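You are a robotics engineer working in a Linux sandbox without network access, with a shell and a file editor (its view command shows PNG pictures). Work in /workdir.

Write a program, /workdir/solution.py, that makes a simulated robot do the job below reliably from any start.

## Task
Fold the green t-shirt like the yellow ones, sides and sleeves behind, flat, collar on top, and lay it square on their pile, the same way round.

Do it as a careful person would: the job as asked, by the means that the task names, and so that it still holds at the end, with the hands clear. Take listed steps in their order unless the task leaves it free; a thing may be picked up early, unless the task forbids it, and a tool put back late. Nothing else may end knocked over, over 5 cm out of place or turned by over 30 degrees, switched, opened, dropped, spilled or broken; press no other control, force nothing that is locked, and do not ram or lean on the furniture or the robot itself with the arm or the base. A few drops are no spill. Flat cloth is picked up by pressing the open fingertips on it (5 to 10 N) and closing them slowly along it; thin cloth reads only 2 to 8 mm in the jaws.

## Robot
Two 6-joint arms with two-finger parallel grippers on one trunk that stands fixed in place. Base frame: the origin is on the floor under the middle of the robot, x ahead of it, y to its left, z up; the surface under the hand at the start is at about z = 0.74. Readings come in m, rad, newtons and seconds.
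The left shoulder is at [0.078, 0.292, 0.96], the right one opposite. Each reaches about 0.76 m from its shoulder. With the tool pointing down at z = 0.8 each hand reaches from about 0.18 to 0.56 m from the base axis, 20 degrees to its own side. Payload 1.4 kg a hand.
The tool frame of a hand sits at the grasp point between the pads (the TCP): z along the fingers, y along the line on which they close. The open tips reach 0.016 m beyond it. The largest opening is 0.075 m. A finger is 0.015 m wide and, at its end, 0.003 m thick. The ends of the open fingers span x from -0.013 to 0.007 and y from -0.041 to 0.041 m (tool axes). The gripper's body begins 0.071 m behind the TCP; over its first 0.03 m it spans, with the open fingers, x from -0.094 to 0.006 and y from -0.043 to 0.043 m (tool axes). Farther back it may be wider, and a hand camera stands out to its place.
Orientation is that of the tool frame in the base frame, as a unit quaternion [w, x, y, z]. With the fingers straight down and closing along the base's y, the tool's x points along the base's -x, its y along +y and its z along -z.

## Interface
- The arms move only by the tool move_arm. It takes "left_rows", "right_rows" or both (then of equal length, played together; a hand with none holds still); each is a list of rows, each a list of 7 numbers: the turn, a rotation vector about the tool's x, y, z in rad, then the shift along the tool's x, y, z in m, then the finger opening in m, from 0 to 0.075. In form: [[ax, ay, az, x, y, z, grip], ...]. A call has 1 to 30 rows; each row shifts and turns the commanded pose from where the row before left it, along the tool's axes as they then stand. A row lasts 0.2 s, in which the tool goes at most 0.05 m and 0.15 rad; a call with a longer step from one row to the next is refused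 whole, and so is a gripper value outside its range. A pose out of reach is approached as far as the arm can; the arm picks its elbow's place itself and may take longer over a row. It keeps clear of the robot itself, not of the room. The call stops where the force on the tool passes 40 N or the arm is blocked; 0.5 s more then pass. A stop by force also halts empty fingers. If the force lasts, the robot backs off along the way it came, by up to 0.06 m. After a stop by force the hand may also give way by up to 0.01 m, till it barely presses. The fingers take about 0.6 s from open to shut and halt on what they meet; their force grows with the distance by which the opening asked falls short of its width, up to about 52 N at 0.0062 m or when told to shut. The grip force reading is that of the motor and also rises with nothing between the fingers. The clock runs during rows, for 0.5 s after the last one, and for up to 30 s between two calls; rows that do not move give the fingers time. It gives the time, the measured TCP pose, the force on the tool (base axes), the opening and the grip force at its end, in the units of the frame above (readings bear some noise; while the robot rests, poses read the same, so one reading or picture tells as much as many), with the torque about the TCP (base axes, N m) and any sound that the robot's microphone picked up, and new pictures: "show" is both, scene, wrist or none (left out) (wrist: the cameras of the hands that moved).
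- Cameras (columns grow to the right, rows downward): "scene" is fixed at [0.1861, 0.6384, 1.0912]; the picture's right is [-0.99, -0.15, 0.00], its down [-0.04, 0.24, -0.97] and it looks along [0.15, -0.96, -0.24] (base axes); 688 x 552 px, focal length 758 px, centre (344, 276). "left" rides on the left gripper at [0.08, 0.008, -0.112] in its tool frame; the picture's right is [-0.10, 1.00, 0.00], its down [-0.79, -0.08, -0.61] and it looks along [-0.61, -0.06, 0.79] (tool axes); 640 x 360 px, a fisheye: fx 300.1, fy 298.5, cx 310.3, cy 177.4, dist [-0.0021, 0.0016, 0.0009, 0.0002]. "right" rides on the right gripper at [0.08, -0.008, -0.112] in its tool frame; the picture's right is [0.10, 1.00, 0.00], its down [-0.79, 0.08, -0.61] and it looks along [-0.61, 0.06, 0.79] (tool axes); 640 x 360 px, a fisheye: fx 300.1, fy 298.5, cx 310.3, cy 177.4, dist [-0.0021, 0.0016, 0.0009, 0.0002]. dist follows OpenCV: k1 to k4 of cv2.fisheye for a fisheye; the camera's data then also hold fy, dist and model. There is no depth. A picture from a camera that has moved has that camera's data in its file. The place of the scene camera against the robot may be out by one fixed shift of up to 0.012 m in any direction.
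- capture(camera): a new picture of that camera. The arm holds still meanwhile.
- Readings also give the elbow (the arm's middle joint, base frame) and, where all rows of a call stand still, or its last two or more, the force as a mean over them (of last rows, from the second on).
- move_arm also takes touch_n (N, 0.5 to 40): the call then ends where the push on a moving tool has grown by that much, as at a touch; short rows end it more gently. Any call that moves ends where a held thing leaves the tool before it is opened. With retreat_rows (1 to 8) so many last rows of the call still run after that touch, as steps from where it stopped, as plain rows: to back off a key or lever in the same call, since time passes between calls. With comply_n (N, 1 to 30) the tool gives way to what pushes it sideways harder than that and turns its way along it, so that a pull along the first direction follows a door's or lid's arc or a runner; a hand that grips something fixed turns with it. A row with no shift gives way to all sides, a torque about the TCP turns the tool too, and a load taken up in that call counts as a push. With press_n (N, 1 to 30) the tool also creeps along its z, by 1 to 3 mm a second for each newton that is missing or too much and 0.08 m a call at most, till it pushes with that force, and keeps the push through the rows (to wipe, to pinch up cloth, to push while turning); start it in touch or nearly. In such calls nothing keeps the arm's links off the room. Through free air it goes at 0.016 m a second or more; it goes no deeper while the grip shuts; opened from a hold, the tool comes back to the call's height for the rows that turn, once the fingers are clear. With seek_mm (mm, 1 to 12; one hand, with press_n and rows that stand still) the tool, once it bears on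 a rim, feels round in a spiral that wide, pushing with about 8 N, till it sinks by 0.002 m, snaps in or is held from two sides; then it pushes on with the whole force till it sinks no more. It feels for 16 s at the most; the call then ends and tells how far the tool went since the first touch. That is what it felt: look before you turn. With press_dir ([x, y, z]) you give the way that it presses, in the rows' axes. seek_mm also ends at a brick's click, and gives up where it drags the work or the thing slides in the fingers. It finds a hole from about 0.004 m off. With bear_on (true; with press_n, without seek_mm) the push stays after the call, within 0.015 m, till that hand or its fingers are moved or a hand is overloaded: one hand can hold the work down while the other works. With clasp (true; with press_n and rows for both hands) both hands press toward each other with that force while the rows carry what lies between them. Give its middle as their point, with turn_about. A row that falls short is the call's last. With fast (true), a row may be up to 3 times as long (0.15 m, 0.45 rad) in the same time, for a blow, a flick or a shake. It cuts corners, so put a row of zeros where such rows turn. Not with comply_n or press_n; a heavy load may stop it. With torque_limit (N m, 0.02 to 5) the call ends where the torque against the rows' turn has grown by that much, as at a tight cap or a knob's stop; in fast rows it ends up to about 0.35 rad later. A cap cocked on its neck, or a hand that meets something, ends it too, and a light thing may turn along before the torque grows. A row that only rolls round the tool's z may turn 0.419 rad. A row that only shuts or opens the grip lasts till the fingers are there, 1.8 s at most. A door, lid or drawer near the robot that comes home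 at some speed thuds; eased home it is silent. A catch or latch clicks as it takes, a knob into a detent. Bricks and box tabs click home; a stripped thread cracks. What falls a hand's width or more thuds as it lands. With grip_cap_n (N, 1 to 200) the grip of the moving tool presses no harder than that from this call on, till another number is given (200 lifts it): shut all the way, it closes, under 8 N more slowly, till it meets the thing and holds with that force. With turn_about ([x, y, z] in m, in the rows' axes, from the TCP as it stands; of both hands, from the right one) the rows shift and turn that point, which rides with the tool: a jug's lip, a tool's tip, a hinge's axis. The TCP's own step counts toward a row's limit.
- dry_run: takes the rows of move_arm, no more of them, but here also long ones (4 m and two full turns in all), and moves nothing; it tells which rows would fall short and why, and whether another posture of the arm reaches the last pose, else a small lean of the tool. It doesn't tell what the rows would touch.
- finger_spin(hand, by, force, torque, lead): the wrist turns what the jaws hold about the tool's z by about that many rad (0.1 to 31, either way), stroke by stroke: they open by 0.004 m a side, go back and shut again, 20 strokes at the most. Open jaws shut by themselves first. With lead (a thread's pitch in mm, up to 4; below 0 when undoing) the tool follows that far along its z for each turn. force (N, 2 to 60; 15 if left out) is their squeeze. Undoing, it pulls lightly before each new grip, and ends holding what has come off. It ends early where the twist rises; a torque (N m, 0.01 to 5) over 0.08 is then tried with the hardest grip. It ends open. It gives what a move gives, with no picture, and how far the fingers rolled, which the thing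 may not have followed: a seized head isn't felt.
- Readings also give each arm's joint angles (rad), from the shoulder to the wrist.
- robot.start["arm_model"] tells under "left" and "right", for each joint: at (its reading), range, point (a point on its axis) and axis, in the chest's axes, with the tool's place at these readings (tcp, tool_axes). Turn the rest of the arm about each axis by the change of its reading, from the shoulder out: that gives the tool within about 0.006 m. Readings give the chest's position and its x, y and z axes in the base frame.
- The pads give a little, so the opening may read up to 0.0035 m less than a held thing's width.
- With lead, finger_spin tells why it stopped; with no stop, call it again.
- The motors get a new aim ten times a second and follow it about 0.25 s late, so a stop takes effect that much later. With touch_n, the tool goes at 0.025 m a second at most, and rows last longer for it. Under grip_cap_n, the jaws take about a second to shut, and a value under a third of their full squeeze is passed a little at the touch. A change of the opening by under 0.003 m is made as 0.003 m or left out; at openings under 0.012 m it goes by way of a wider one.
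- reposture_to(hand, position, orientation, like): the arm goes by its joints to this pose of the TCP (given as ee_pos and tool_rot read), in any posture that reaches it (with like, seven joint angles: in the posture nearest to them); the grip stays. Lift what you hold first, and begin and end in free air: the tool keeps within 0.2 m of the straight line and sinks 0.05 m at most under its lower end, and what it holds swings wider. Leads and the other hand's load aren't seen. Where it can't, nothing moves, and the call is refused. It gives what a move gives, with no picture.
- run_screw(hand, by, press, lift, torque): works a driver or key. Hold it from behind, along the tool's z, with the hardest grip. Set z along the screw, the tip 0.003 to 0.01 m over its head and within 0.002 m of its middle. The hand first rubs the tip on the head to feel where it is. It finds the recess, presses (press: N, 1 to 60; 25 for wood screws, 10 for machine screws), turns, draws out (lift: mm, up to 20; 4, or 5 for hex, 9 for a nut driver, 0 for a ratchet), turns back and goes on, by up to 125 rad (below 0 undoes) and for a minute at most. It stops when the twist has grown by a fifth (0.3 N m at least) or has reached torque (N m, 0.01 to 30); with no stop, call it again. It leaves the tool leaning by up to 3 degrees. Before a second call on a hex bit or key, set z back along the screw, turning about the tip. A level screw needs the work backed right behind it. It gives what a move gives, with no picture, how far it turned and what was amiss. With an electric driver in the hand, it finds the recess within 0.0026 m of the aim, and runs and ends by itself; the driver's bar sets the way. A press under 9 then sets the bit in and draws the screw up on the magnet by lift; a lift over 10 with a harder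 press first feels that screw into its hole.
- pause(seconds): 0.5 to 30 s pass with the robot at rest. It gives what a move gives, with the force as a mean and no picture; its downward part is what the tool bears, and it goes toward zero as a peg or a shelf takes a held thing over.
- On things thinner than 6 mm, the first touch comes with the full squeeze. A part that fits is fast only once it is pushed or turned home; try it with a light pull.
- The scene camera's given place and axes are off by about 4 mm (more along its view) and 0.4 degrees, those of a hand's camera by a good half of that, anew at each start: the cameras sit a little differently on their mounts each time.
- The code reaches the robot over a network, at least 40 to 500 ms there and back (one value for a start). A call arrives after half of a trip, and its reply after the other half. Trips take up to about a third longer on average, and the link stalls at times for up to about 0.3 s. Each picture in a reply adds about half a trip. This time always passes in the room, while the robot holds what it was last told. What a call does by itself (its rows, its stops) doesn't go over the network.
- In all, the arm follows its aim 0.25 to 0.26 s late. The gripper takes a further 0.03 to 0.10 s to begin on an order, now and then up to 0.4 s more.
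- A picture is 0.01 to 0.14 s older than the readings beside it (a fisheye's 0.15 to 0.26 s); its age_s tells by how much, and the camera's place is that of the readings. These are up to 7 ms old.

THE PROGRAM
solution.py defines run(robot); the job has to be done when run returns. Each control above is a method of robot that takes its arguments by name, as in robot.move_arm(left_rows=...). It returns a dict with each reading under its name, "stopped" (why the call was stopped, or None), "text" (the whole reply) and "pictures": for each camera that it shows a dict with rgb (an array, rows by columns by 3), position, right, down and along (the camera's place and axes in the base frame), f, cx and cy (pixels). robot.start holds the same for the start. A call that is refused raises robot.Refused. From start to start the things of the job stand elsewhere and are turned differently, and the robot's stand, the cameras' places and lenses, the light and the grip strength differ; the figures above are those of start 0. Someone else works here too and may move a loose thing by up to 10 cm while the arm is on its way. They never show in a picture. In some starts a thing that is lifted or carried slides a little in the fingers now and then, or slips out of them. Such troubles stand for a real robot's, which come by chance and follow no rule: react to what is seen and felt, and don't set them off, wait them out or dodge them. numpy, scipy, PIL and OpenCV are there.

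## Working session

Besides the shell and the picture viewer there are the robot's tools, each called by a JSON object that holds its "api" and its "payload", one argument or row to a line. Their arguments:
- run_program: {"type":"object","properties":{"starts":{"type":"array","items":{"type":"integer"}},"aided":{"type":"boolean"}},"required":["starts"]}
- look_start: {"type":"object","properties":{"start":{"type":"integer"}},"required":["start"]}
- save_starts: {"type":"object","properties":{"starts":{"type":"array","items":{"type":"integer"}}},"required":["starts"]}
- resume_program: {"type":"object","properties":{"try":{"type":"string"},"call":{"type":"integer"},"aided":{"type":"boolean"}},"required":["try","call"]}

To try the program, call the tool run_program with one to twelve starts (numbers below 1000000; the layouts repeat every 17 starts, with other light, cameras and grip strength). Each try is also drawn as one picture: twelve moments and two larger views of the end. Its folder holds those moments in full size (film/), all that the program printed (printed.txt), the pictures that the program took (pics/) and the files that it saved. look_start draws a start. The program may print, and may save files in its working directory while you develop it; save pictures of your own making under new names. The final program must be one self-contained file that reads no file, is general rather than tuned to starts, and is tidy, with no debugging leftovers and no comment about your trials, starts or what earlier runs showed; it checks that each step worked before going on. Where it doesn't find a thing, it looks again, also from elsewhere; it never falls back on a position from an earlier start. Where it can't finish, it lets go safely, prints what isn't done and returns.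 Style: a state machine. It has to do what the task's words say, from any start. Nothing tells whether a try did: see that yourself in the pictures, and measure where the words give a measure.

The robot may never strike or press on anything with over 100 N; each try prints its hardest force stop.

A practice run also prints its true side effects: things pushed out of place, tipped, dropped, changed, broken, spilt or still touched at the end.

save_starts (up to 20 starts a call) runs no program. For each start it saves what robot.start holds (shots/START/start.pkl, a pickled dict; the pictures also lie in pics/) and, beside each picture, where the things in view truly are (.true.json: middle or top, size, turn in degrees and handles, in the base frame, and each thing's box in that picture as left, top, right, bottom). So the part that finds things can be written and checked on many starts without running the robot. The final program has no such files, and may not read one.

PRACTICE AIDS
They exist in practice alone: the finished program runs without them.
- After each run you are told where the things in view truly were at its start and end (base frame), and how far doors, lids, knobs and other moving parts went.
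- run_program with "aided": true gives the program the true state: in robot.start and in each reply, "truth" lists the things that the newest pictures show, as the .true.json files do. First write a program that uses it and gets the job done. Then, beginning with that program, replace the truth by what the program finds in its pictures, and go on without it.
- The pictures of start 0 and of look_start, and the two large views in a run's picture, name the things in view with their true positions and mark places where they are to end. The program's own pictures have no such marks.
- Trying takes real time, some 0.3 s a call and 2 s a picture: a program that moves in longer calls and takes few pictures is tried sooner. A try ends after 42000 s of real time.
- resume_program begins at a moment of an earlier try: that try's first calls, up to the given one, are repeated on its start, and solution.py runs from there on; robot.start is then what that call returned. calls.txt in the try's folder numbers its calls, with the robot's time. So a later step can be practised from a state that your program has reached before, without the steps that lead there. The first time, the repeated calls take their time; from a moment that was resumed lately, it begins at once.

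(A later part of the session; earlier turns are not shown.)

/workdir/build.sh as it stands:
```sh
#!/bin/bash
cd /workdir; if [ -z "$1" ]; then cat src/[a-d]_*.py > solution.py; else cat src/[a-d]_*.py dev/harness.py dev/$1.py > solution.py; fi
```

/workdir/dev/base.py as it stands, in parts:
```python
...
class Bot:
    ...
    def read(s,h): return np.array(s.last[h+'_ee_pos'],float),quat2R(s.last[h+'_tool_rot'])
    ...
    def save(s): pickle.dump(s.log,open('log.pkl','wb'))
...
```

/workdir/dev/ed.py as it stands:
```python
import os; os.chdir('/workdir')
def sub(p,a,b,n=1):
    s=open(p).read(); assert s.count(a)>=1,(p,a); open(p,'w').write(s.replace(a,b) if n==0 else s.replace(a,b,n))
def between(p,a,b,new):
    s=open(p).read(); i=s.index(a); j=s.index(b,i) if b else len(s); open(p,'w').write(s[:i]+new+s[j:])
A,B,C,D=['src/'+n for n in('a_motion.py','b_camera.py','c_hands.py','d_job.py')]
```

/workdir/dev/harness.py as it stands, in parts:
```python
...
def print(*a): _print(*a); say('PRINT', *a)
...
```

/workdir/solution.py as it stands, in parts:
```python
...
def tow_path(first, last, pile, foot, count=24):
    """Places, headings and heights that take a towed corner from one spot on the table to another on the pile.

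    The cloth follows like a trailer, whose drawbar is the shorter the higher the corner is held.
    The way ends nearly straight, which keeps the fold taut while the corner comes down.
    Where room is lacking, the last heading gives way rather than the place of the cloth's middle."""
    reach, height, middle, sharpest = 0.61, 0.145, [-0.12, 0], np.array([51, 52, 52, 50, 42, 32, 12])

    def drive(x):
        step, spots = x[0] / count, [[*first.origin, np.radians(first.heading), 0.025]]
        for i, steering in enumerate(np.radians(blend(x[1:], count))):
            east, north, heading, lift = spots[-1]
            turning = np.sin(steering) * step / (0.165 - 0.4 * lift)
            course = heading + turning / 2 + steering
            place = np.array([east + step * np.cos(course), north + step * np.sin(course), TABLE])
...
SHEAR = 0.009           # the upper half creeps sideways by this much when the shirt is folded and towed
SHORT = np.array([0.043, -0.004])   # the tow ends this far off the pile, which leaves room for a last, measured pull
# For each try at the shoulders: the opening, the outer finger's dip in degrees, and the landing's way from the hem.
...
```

View /workdir/dev/f035.png

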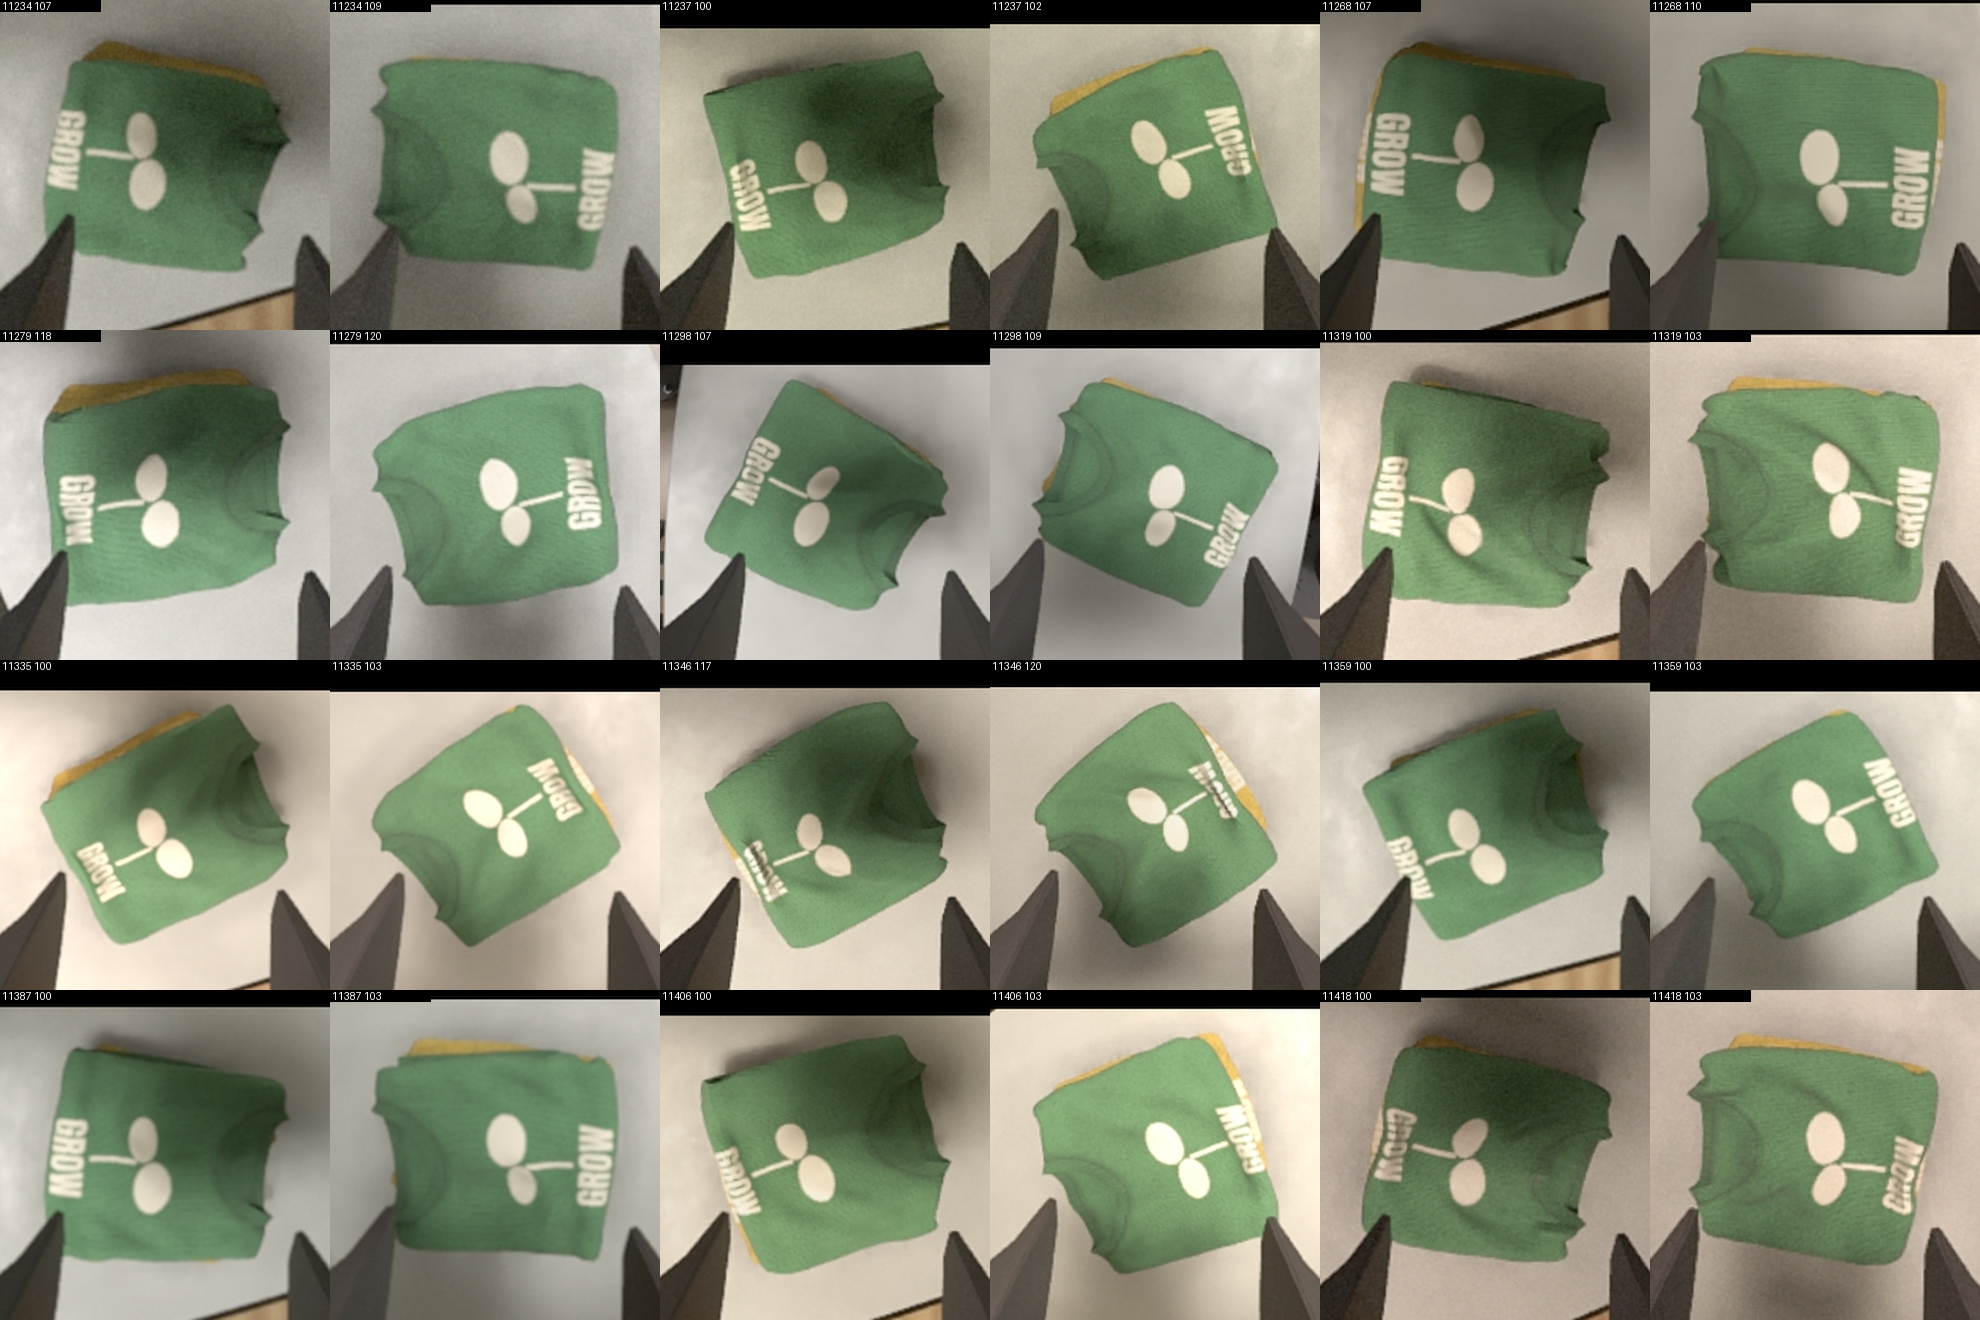

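View /workdir/runs/035_start11406/film.png

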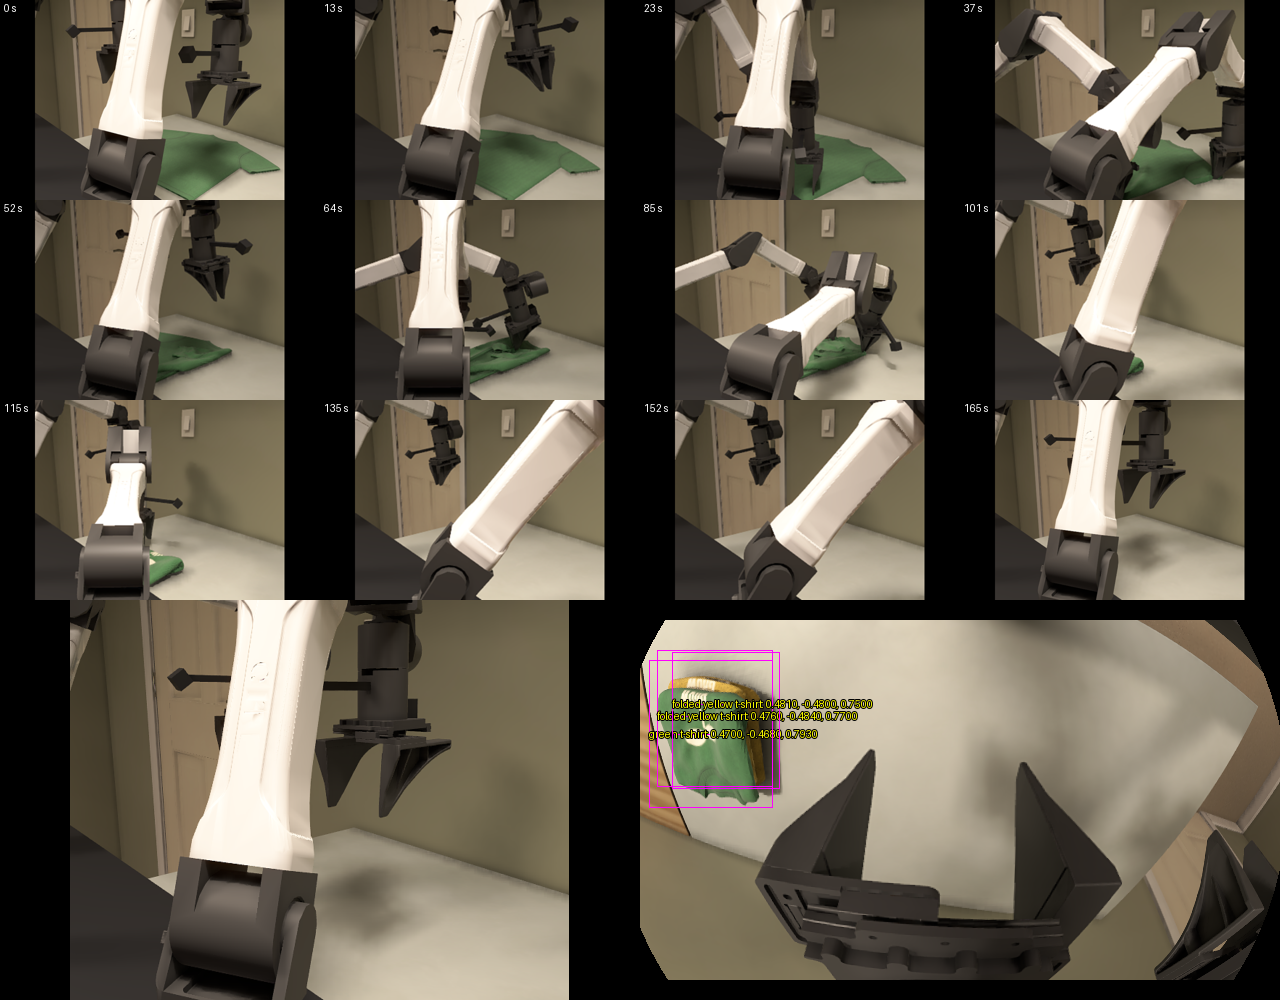

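View /workdir/dev/v.png

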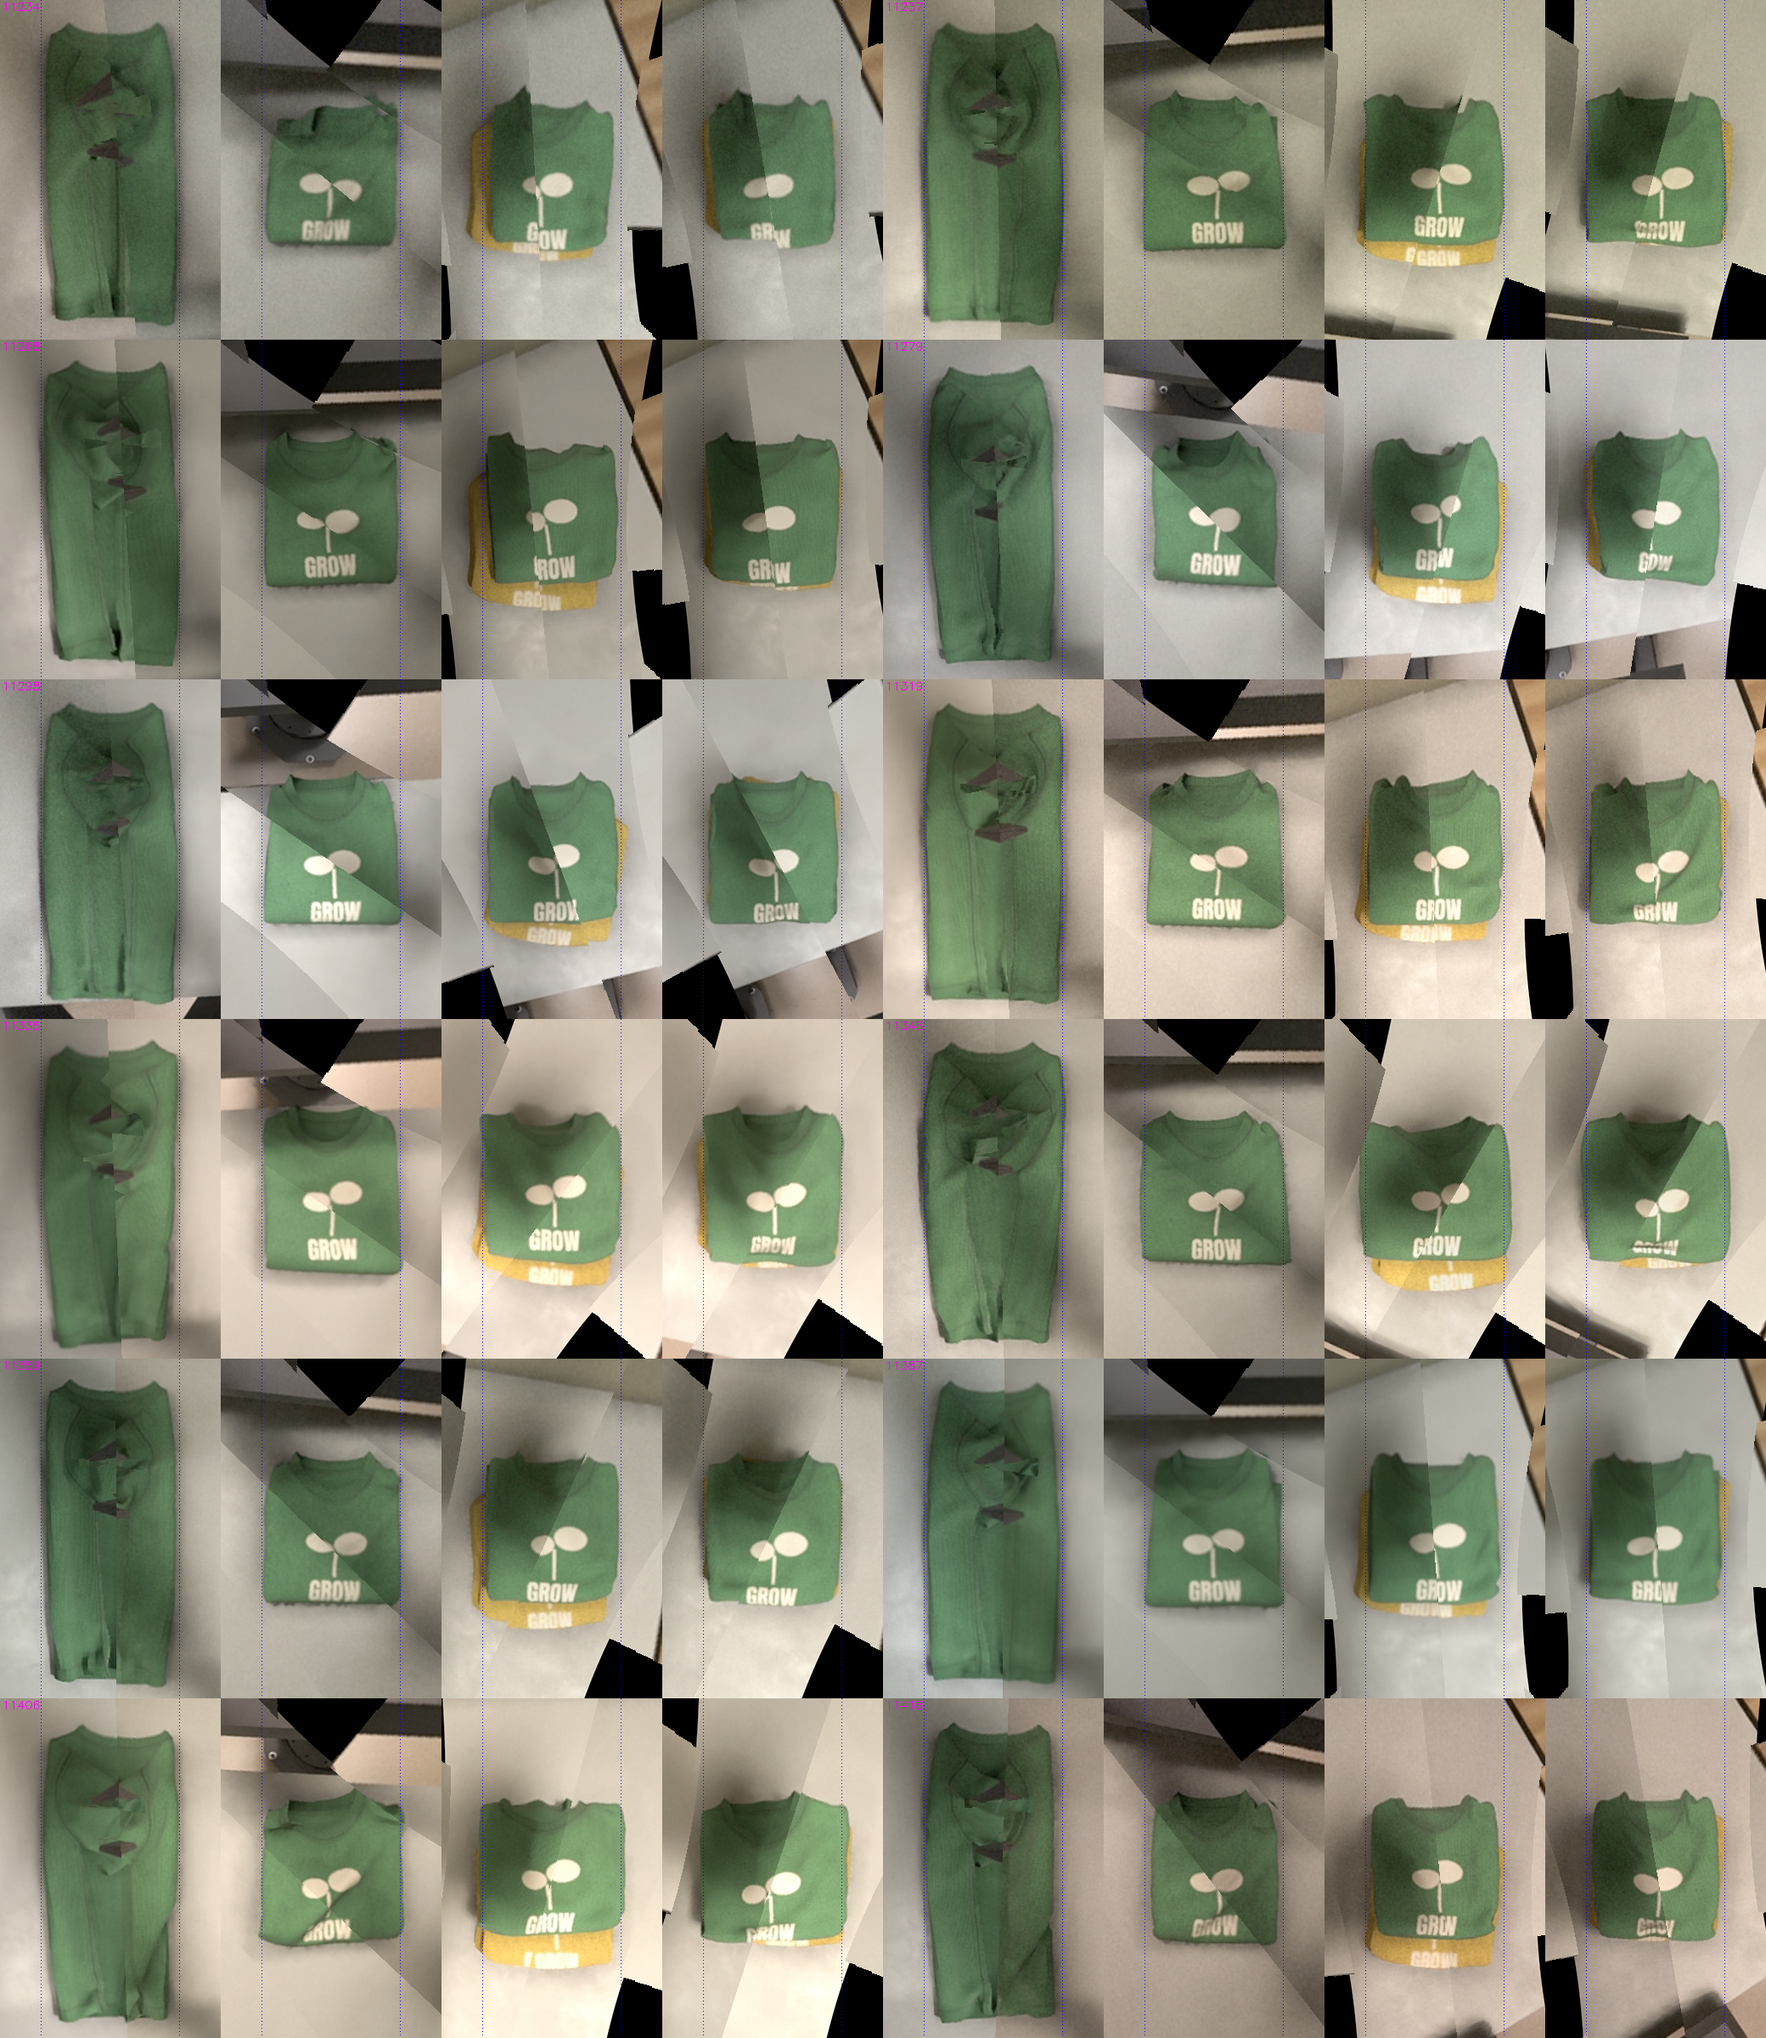

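```bash
cd /workdir && cut -c1-150 runs/035_start11346/calls.txt | sed -n 1,100p
```

```text
1 2.6 s move_arm
2 3.4 s move_arm
3 5.5 s move_arm
4 6.3 s move_arm
5 9.2 s move_arm
6 10.0 s move_arm
7 12.9 s move_arm
8 13.8 s move_arm
9 16.9 s move_arm
10 17.7 s move_arm
11 19.2 s move_arm
12 20.8 s move_arm
13 22.6 s move_arm
14 23.7 s move_arm
15 25.2 s move_arm
16 26.0 s move_arm
17 27.7 s move_arm
18 28.5 s move_arm
19 30.0 s move_arm
20 31.6 s move_arm
21 33.5 s move_arm
22 34.6 s move_arm
23 36.0 s move_arm
24 36.9 s move_arm
25 41.0 s move_arm
26 41.9 s move_arm
27 43.2 s move_arm
28 44.8 s move_arm
29 45.9 s move_arm
30 49.5 s move_arm
31 50.7 s move_arm
32 52.1 s move_arm
33 54.8 s move_arm
34 55.6 s move_arm
35 60.1 s move_arm
36 61.0 s move_arm
37 62.3 s move_arm
38 63.9 s move_arm
39 65.3 s move_arm
40 66.5 s move_arm
41 68.1 s move_arm
42 68.9 s move_arm
43 70.3 s move_arm
44 72.0 s move_arm
45 73.0 s move_arm
46 76.4 s move_arm
47 82.1 s move_arm
48 83.5 s move_arm
49 86.2 s move_arm
50 87.0 s move_arm
51 89.6 s move_arm
52 90.4 s move_arm
53 92.2 s move_arm
54 93.0 s move_arm
55 94.4 s move_arm
56 96.0 s move_arm
57 101.6 s move_arm
58 105.8 s move_arm
59 106.8 s move_arm
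60 108.6 s move_arm
61 110.8 s move_arm
62 112.8 s move_arm
63 113.6 s move_arm
64 116.5 s move_arm
65 117.4 s move_arm
66 119.9 s move_arm
67 120.7 s move_arm
68 123.6 s move_arm
69 124.4 s move_arm
70 126.2 s move_arm
71 127.0 s move_arm
72 128.3 s move_arm
73 129.9 s move_arm
74 131.9 s move_arm
75 136.9 s move_arm
76 140.8 s move_arm
77 141.6 s move_arm
78 142.6 s move_arm
79 143.8 s move_arm
80 145.4 s move_arm
81 146.2 s move_arm
82 149.1 s move_arm
83 149.9 s move_arm
84 152.5 s move_arm
85 153.4 s move_arm
86 154.7 s move_arm
87 156.3 s move_arm
88 157.5 s move_arm
89 158.5 s move_arm
90 160.2 s move_arm
91 161.2 s move_arm
92 162.5 s move_arm
93 164.0 s move_arm
94 164.8 s move_arm
95 167.7 s move_arm
96 168.5 s move_arm
97 170.3 s move_arm
```

```bash
cd /workdir && python - <<'E'
exec(open('dev/ed.py').read())
sub(D,'SHORT = np.array([0.043, -0.004])','SHORT = np.array([0.043, -0.003])')
sub(C,'[-0.12, 0], np.array([51','[-0.095, 0], np.array([51')
E
cd dev; OMP_NUM_THREADS=1 python c48.py | grep -E "L14|L10|L16|L 0|L 3" | cut -c1-66; cd ..; ./build.sh e17; OMP_NUM_THREADS=1 timeout 250 python dev/fake.py 14 1 2>&1 | tail -4; ./build.sh && cp -r src src_v21 && awk 'length>120' solution.py | wc -l && python -c "
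import solution
L=[1,2,4,5,6,9,12,15,14,16,14,10]
print([17*(672+i)+l for i,l in enumerate(L)])"
```

```text
L 0 10608 turn -176 len 778 miss [-1.  1.] plan [42. -2.  0.] obs 
L 3 10662 turn -173 len 758 miss [-4. -2.] plan [36. -2.  2.] obs 
L 3 10985 turn -177 len 767 miss [-5. -2.] plan [36. -2.  2.] obs 
L 3 11121 turn -174 len 766 miss [-4. -2.] plan [37. -2.  2.] obs 
L10 10754 turn -204 len 753 miss [-4. -3.] plan [36. -3.  3.] obs 
L10 10924 turn -199 len 744 miss [-3. -4.] plan [35. -3.  4.] obs 
L10 11009 turn -197 len 749 miss [-2. -2.] plan [38. -2.  2.] obs 
L10 11026 turn -203 len 749 miss [-5. -6.] plan [33. -3.  5.] obs 
L10 11145 turn -199 len 745 miss [-3. -5.] plan [35. -2.  4.] obs 
L14 10775 turn -199 len 837 miss [ -6. -15.] plan [23. -3. 11.] ob
L14 10809 turn -209 len 849 miss [ -5. -14.] plan [25. -3. 10.] ob
L14 10945 turn -204 len 818 miss [ -8. -18.] plan [21. -4. 13.] ob
L14 11081 turn -204 len 825 miss [ -7. -16.] plan [23. -4. 12.] ob
L16 10913 turn -183 len 822 miss [-3. -3.] plan [36. -2.  2.] obs 
L16 11066 turn -185 len 810 miss [-5. -6.] plan [33. -2.  5.] obs 
L16 11185 turn -183 len 809 miss [-2. -6.] plan [36. -2.  5.] obs 
Done: the folded shirt lies square on the pile. It measures 17.8 by 18.9 cm; its edges are up to 1.4 cm off the pile's.
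14 14 t=139 cpu=15 {'tow': 0.691} ['PRINT Done: the folded shirt l'] 
Done: the folded shirt lies square on the pile. It measures 17.9 by 18.9 cm; its edges are up to 0.6 cm off the pile's.
1 1 t=173 cpu=17 {} ['PRINT Done: the folded shirt l'] 
0
[11425, 11443, 11462, 11480, 11498, 11518, 11538, 11558, 11574, 11593, 11608, 11621]
```

{"api": "run_program", "payload": {
  "starts": [11425,11443,11462,11480,11498,11518,11538,11558,11574,11593,11608,11621]
}}

```text
start 11425: the program ran to its end; ended at 178 s after 82 calls; force stops 0; side effects: none; picture: runs/036_start11425/film.png
truly, at the start (base frame, m): green t-shirt middle [0.43, 0.004, 0.742], its own corners (two of the hem, then the upper outer ends) [[0.265, -0.19, 0.742], [0.196, 0.103, 0.742], [0.475, 0.251, 0.743], [0.581, -0.197, 0.743]], the middle of its top edge [0.605, 0.046, 0.742], 100% lying open; folded yellow t-shirt middle [0.322, -0.475, 0.77], turned -83.0 degrees; folded yellow t-shirt middle [0.327, -0.466, 0.75], turned -85.0 degrees
truly, at the end (base frame, m): green t-shirt middle [0.318, -0.466, 0.793], its own corners (two of the hem, then the upper outer ends) [[0.401, -0.445, 0.789], [0.409, -0.463, 0.791], [0.307, -0.416, 0.79], [0.347, -0.5, 0.796]], the middle of its top edge [0.411, -0.462, 0.794], 25% lying open; folded yellow t-shirt middle [0.322, -0.475, 0.77], turned -83.0 degrees; folded yellow t-shirt middle [0.327, -0.466, 0.75], turned -85.0 degrees
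Done: the folded shirt lies square on the pile. It measures 16.2 by 18.0 cm; its edges are up to 1.7 cm off the pile's.

start 11443: the program ran to its end; ended at 147 s after 74 calls; force stops 0; side effects: none; picture: runs/036_start11443/film.png
truly, at the start (base frame, m): green t-shirt middle [0.443, 0.014, 0.742], its own corners (two of the hem, then the upper outer ends) [[0.256, -0.159, 0.742], [0.222, 0.14, 0.743], [0.518, 0.254, 0.743], [0.569, -0.204, 0.743]], the middle of its top edge [0.622, 0.034, 0.742], 100% lying open; folded yellow t-shirt middle [0.356, -0.458, 0.77], turned -82.0 degrees; folded yellow t-shirt middle [0.361, -0.449, 0.75], turned -85.0 degrees
truly, at the end (base frame, m): green t-shirt middle [0.352, -0.454, 0.793], its own corners (two of the hem, then the upper outer ends) [[0.436, -0.415, 0.789], [0.436, -0.459, 0.79], [0.36, -0.474, 0.789], [0.378, -0.484, 0.799]], the middle of its top edge [0.448, -0.455, 0.788], 26% lying open; folded yellow t-shirt middle [0.356, -0.458, 0.77], turned -82.0 degrees; folded yellow t-shirt middle [0.361, -0.449, 0.75], turned -85.0 degrees
Done: the folded shirt lies square on the pile. It measures 17.3 by 18.9 cm; its edges are up to 1.1 cm off the pile's.

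start 11462: the program ran to its end; ended at 153 s after 83 calls; force stops 0; side effects: none; picture: runs/036_start11462/film.png
truly, at the start (base frame, m): green t-shirt middle [0.407, 0.011, 0.742], its own corners (two of the hem, then the upper outer ends) [[0.191, -0.124, 0.742], [0.214, 0.176, 0.742], [0.525, 0.233, 0.743], [0.49, -0.227, 0.743]], the middle of its top edge [0.586, -0.003, 0.742], 100% lying open; folded yellow t-shirt middle [0.327, -0.398, 0.77], turned -76.0 degrees; folded yellow t-shirt middle [0.331, -0.388, 0.75], turned -79.0 degrees
truly, at the end (base frame, m): green t-shirt middle [0.318, -0.394, 0.793], its own corners (two of the hem, then the upper outer ends) [[0.394, -0.359, 0.79], [0.397, -0.379, 0.791], [0.345, -0.4, 0.789], [0.364, -0.432, 0.796]], the middle of its top edge [0.407, -0.368, 0.788], 25% lying open; folded yellow t-shirt middle [0.327, -0.398, 0.77], turned -76.0 degrees; folded yellow t-shirt middle [0.331, -0.388, 0.75], turned -79.0 degrees
Done: the folded shirt lies square on the pile. It measures 16.6 by 19.0 cm; its edges are up to 1.0 cm off the pile's.

start 11480: the program ran to its end; ended at 153 s after 82 calls; force stops 0; side effects: none; picture: runs/036_start11480/film.png
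truly, at the start (base frame, m): green t-shirt middle [0.466, -0.083, 0.742], its own corners (two of the hem, then the upper outer ends) [[0.275, -0.25, 0.742], [0.248, 0.05, 0.743], [0.546, 0.156, 0.743], [0.587, -0.303, 0.743]], the middle of its top edge [0.645, -0.067, 0.742], 100% lying open; folded yellow t-shirt middle [0.414, -0.454, 0.77], turned -63.0 degrees; folded yellow t-shirt middle [0.415, -0.445, 0.75], turned -66.0 degrees
truly, at the end (base frame, m): green t-shirt middle [0.411, -0.445, 0.794], its own corners (two of the hem, then the upper outer ends) [[0.463, -0.406, 0.792], [0.483, -0.411, 0.79], [0.444, -0.464, 0.79], [0.457, -0.462, 0.799]], the middle of its top edge [0.499, -0.409, 0.783], 26% lying open; folded yellow t-shirt middle [0.414, -0.454, 0.77], turned -63.0 degrees; folded yellow t-shirt middle [0.415, -0.445, 0.75], turned -66.0 degrees
Done: the folded shirt lies square on the pile. It measures 17.4 by 19.5 cm; its edges are up to 1.6 cm off the pile's.

start 11498: the program ran to its end; ended at 194 s after 89 calls; force stops 0; side effects: none; picture: runs/036_start11498/film.png
truly, at the start (base frame, m): green t-shirt middle [0.435, -0.015, 0.742], its own corners (two of the hem, then the upper outer ends) [[0.214, -0.141, 0.742], [0.248, 0.159, 0.742], [0.562, 0.203, 0.743], [0.509, -0.255, 0.743]], the middle of its top edge [0.614, -0.035, 0.742], 100% lying open; folded yellow t-shirt middle [0.31, -0.442, 0.77], turned -99.0 degrees; folded yellow t-shirt middle [0.314, -0.438, 0.75], turned -102.0 degrees
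truly, at the end (base frame, m): green t-shirt middle [0.302, -0.431, 0.793], its own corners (two of the hem, then the upper outer ends) [[0.381, -0.424, 0.79], [0.381, -0.454, 0.79], [0.318, -0.419, 0.792], [0.316, -0.473, 0.794]], the middle of its top edge [0.397, -0.451, 0.782], 28% lying open; folded yellow t-shirt middle [0.31, -0.442, 0.77], turned -99.0 degrees; folded yellow t-shirt middle [0.314, -0.438, 0.75], turned -102.0 degrees
fold_side: the cloth's edge is not where it was
Done: the folded shirt lies square on the pile. It measures 17.9 by 19.0 cm; its edges are up to 0.7 cm off the pile's.

start 11518: the program ran to its end; ended at 155 s after 90 calls; force stops 0; side effects: none; picture: runs/036_start11518/film.png
truly, at the start (base frame, m): green t-shirt middle [0.528, 0.131, 0.742], its own corners (two of the hem, then the upper outer ends) [[0.356, -0.057, 0.742], [0.297, 0.238, 0.742], [0.582, 0.377, 0.743], [0.672, -0.075, 0.743]], the middle of its top edge [0.704, 0.166, 0.742], 100% lying open; folded yellow t-shirt middle [0.39, -0.284, 0.77], turned -70.0 degrees; folded yellow t-shirt middle [0.392, -0.273, 0.75], turned -72.0 degrees
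truly, at the end (base frame, m): green t-shirt middle [0.383, -0.277, 0.794], its own corners (two of the hem, then the upper outer ends) [[0.46, -0.235, 0.79], [0.472, -0.261, 0.792], [0.378, -0.242, 0.789], [0.427, -0.294, 0.795]], the middle of its top edge [0.476, -0.249, 0.794], 26% lying open; folded yellow t-shirt middle [0.39, -0.284, 0.77], turned -70.0 degrees; folded yellow t-shirt middle [0.392, -0.273, 0.75], turned -72.0 degrees
Done: the folded shirt lies square on the pile. It measures 16.5 by 18.8 cm; its edges are up to 1.6 cm off the pile's.

start 11538: the program ran to its end; ended at 163 s after 82 calls; force stops 0; side effects: none; picture: runs/036_start11538/film.png
truly, at the start (base frame, m): green t-shirt middle [0.449, -0.06, 0.742], its own corners (two of the hem, then the upper outer ends) [[0.257, -0.227, 0.742], [0.232, 0.073, 0.742], [0.53, 0.178, 0.743], [0.569, -0.281, 0.743]], the middle of its top edge [0.628, -0.045, 0.742], 100% lying open; folded yellow t-shirt middle [0.306, -0.401, 0.77], turned -78.0 degrees; folded yellow t-shirt middle [0.31, -0.392, 0.75], turned -80.0 degrees
truly, at the end (base frame, m): green t-shirt middle [0.307, -0.396, 0.793], its own corners (two of the hem, then the upper outer ends) [[0.38, -0.376, 0.79], [0.381, -0.397, 0.791], [0.349, -0.411, 0.79], [0.332, -0.423, 0.8]], the middle of its top edge [0.402, -0.372, 0.779], 28% lying open; folded yellow t-shirt middle [0.306, -0.401, 0.77], turned -78.0 degrees; folded yellow t-shirt middle [0.31, -0.392, 0.75], turned -80.0 degrees
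Done: the folded shirt lies square on the pile. It measures 17.5 by 18.6 cm; its edges are up to 1.3 cm off the pile's.

start 11558: the program ran to its end; ended at 171 s after 88 calls; force stops 0; side effects: none; picture: runs/036_start11558/film.png
truly, at the start (base frame, m): green t-shirt middle [0.419, 0.014, 0.742], its own corners (two of the hem, then the upper outer ends) [[0.204, -0.122, 0.742], [0.225, 0.178, 0.743], [0.536, 0.236, 0.743], [0.504, -0.223, 0.743]], the middle of its top edge [0.598, 0.001, 0.742], 100% lying open; folded yellow t-shirt middle [0.391, -0.432, 0.77], turned -53.0 degrees; folded yellow t-shirt middle [0.39, -0.429, 0.75], turned -56.0 degrees
truly, at the end (base frame, m): green t-shirt middle [0.379, -0.427, 0.793], its own corners (two of the hem, then the upper outer ends) [[0.427, -0.352, 0.79], [0.452, -0.39, 0.789], [0.378, -0.417, 0.785], [0.41, -0.441, 0.794]], the middle of its top edge [0.46, -0.371, 0.784], 27% lying open; folded yellow t-shirt middle [0.391, -0.432, 0.77], turned -53.0 degrees; folded yellow t-shirt middle [0.39, -0.429, 0.75], turned -56.0 degrees
Done: the folded shirt lies square on the pile. It measures 17.6 by 19.4 cm; its edges are up to 1.3 cm off the pile's.

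start 11574: the program ran to its end; ended at 174 s after 82 calls; force stops 0; side effects: none; picture: runs/036_start11574/film.png
truly, at the start (base frame, m): green t-shirt middle [0.423, 0.011, 0.742], its own corners (two of the hem, then the upper outer ends) [[0.19, -0.091, 0.742], [0.256, 0.203, 0.742], [0.572, 0.214, 0.743], [0.471, -0.236, 0.743]], the middle of its top edge [0.598, -0.028, 0.742], 100% lying open; folded yellow t-shirt middle [0.488, -0.454, 0.77], turned -114.0 degrees; folded yellow t-shirt middle [0.49, -0.452, 0.75], turned -116.0 degrees
truly, at the end (base frame, m): green t-shirt middle [0.478, -0.45, 0.793], its own corners (two of the hem, then the upper outer ends) [[0.556, -0.473, 0.79], [0.538, -0.496, 0.789], [0.495, -0.433, 0.792], [0.472, -0.491, 0.794]], the middle of its top edge [0.574, -0.481, 0.782], 27% lying open; folded yellow t-shirt middle [0.488, -0.454, 0.77], turned -114.0 degrees; folded yellow t-shirt middle [0.49, -0.452, 0.75], turned -116.0 degrees
Done: the folded shirt lies square on the pile. It measures 16.6 by 19.3 cm; its edges are up to 1.4 cm off the pile's.

start 11593: the program ran to its end; ended at 154 s after 82 calls; force stops 0; side effects: none; picture: runs/036_start11593/film.png
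truly, at the start (base frame, m): green t-shirt middle [0.512, -0.01, 0.742], its own corners (two of the hem, then the upper outer ends) [[0.324, -0.182, 0.742], [0.292, 0.118, 0.742], [0.588, 0.229, 0.743], [0.636, -0.229, 0.743]], the middle of its top edge [0.691, 0.009, 0.742], 100% lying open; folded yellow t-shirt middle [0.476, -0.484, 0.77], turned -94.0 degrees
truly, at the end (base frame, m): green t-shirt middle [0.474, -0.474, 0.794], its own corners (two of the hem, then the upper outer ends) [[0.559, -0.464, 0.79], [0.547, -0.494, 0.795], [0.5, -0.486, 0.788], [0.457, -0.487, 0.794]], the middle of its top edge [0.573, -0.474, 0.788], 27% lying open; folded yellow t-shirt middle [0.476, -0.484, 0.77], turned -94.0 degrees; folded yellow t-shirt middle [0.481, -0.479, 0.75], turned -97.0 degrees
Done: the folded shirt lies square on the pile. It measures 18.0 by 18.7 cm; its edges are up to 1.7 cm off the pile's.

start 11608: the program ran to its end; ended at 232 s after 109 calls; force stops 0; side effects: none; picture: runs/036_start11608/film.png
truly, at the start (base frame, m): green t-shirt middle [0.423, 0.011, 0.742], its own corners (two of the hem, then the upper outer ends) [[0.19, -0.091, 0.742], [0.256, 0.203, 0.742], [0.572, 0.214, 0.743], [0.471, -0.236, 0.743]], the middle of its top edge [0.598, -0.028, 0.742], 100% lying open; folded yellow t-shirt middle [0.488, -0.454, 0.77], turned -114.0 degrees; folded yellow t-shirt middle [0.49, -0.452, 0.75], turned -116.0 degrees
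truly, at the end (base frame, m): green t-shirt middle [0.484, -0.455, 0.79], its own corners (two of the hem, then the upper outer ends) [[0.528, -0.491, 0.79], [0.508, -0.508, 0.789], [0.532, -0.46, 0.79], [0.587, -0.406, 0.778]], the middle of its top edge [0.582, -0.506, 0.771], 35% lying open; folded yellow t-shirt middle [0.488, -0.454, 0.77], turned -114.0 degrees; folded yellow t-shirt middle [0.49, -0.452, 0.75], turned -116.0 degrees
fold_half: the shoulders did not get over, and were laid back
Not done: the folded shirt lies on the pile, but does not match it. It measures 22.9 by 22.1 cm; its edges are up to 3.1 cm off the pile's.

start 11621: the program ran to its end; ended at 165 s after 82 calls; force stops 0; side effects: none; picture: runs/036_start11621/film.png
truly, at the start (base frame, m): green t-shirt middle [0.559, 0.112, 0.742], its own corners (two of the hem, then the upper outer ends) [[0.447, -0.116, 0.742], [0.308, 0.152, 0.743], [0.543, 0.363, 0.743], [0.755, -0.046, 0.743]], the middle of its top edge [0.719, 0.195, 0.742], 100% lying open; folded yellow t-shirt middle [0.418, -0.289, 0.77], turned -110.0 degrees; folded yellow t-shirt middle [0.421, -0.287, 0.75], turned -113.0 degrees
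truly, at the end (base frame, m): green t-shirt middle [0.41, -0.285, 0.793], its own corners (two of the hem, then the upper outer ends) [[0.487, -0.299, 0.79], [0.476, -0.323, 0.79], [0.427, -0.259, 0.789], [0.414, -0.323, 0.794]], the middle of its top edge [0.512, -0.311, 0.782], 28% lying open; folded yellow t-shirt middle [0.418, -0.289, 0.77], turned -110.0 degrees; folded yellow t-shirt middle [0.421, -0.287, 0.75], turned -113.0 degrees
Done: the folded shirt lies square on the pile. It measures 17.7 by 19.6 cm; its edges are up to 1.4 cm off the pile's.
```

```bash
cd /workdir/dev; export OMP_NUM_THREADS=1; python fin.py 036 all; cp v.png f036.png; python - <<'E'
import glob,os
from PIL import Image,ImageDraw
r='/workdir/runs/036_start11608'
P=[p for p in sorted(glob.glob(r+'/pics/*.png')) if 'scene' not in p]
print([os.path.basename(p)[:-4] for p in P])
P=[p for p in P if int(os.path.basename(p)[:3])>=40]
W,H=400,225; C=5; M=Image.new('RGB',(W*C,H*(-(-len(P)//C))))
for i,p in enumerate(P):
    im=Image.open(p).convert('RGB').resize((W,H)).point(lambda v:int(255*(v/255)**.75)); ImageDraw.Draw(im).text((2,2),os.path.basename(p),fill='magenta'); M.paste(im,(W*(i%C),H*(i//C)))
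M.save('v.png')
E
awk '{printf "%s:%s ", $1,$2}' ../runs/036_start11608/calls.txt
```

```text
['000_left', '000_right', '002_left', '002_right', '005_right', '007_right', '010_left', '010_right', '013_left', '013_right', '021_left', '021_right', '024_left', '024_right', '035_left', '035_right', '038_left', '038_right', '048_left', '048_right', '051_left', '051_right', '053_left', '053_right', '068_left', '068_right', '070_left', '070_right', '073_left', '073_right', '084_right', '087_right', '089_right', '092_right', '094_right', '106_right', '109_right', '111_right', '120_right', '123_right', '125_right', '134_right', '136_right']
1:1.9 2:3.0 3:5.6 4:6.6 5:10.0 6:11.2 7:14.7 8:15.8 9:19.7 10:20.8 11:23.0 12:24.8 13:26.9 14:28.3 15:30.0 16:31.1 17:37.0 18:38.1 19:40.0 20:41.8 21:47.7 22:51.5 23:52.8 24:54.5 25:58.0 26:59.1 27:63.9 28:65.0 29:66.9 30:68.8 31:70.0 32:73.7 33:75.0 34:76.6 35:79.8 36:80.9 37:84.6 38:85.6 39:87.7 40:88.8 41:90.6 42:92.5 43:98.4 44:100.8 45:103.0 46:104.3 47:106.0 48:107.4 49:108.7 50:111.3 51:112.4 52:115.7 53:116.7 54:119.5 55:120.5 56:122.4 57:124.2 58:125.5 59:129.9 60:135.8 61:137.4 62:139.6 63:142.5 64:143.6 65:146.9 66:147.9 67:151.3 68:152.4 69:155.7 70:156.8 71:158.9 72:160.0 73:161.6 74:163.5 75:165.2 76:171.1 77:176.5 78:177.5 79:178.8 80:180.3 81:181.9 82:183.0 83:186.3 84:187.4 85:190.8 86:191.8 87:193.5 88:195.4 89:196.8 90:198.5 91:199.8 92:201.2 93:202.9 94:204.0 95:207.4 96:208.4 97:211.8 98:212.8 99:214.8 100:216.7 101:218.1 102:219.8 103:221.1 104:222.6 105:224.3 106:225.4 107:228.7 108:229.8 109:232.3 
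```

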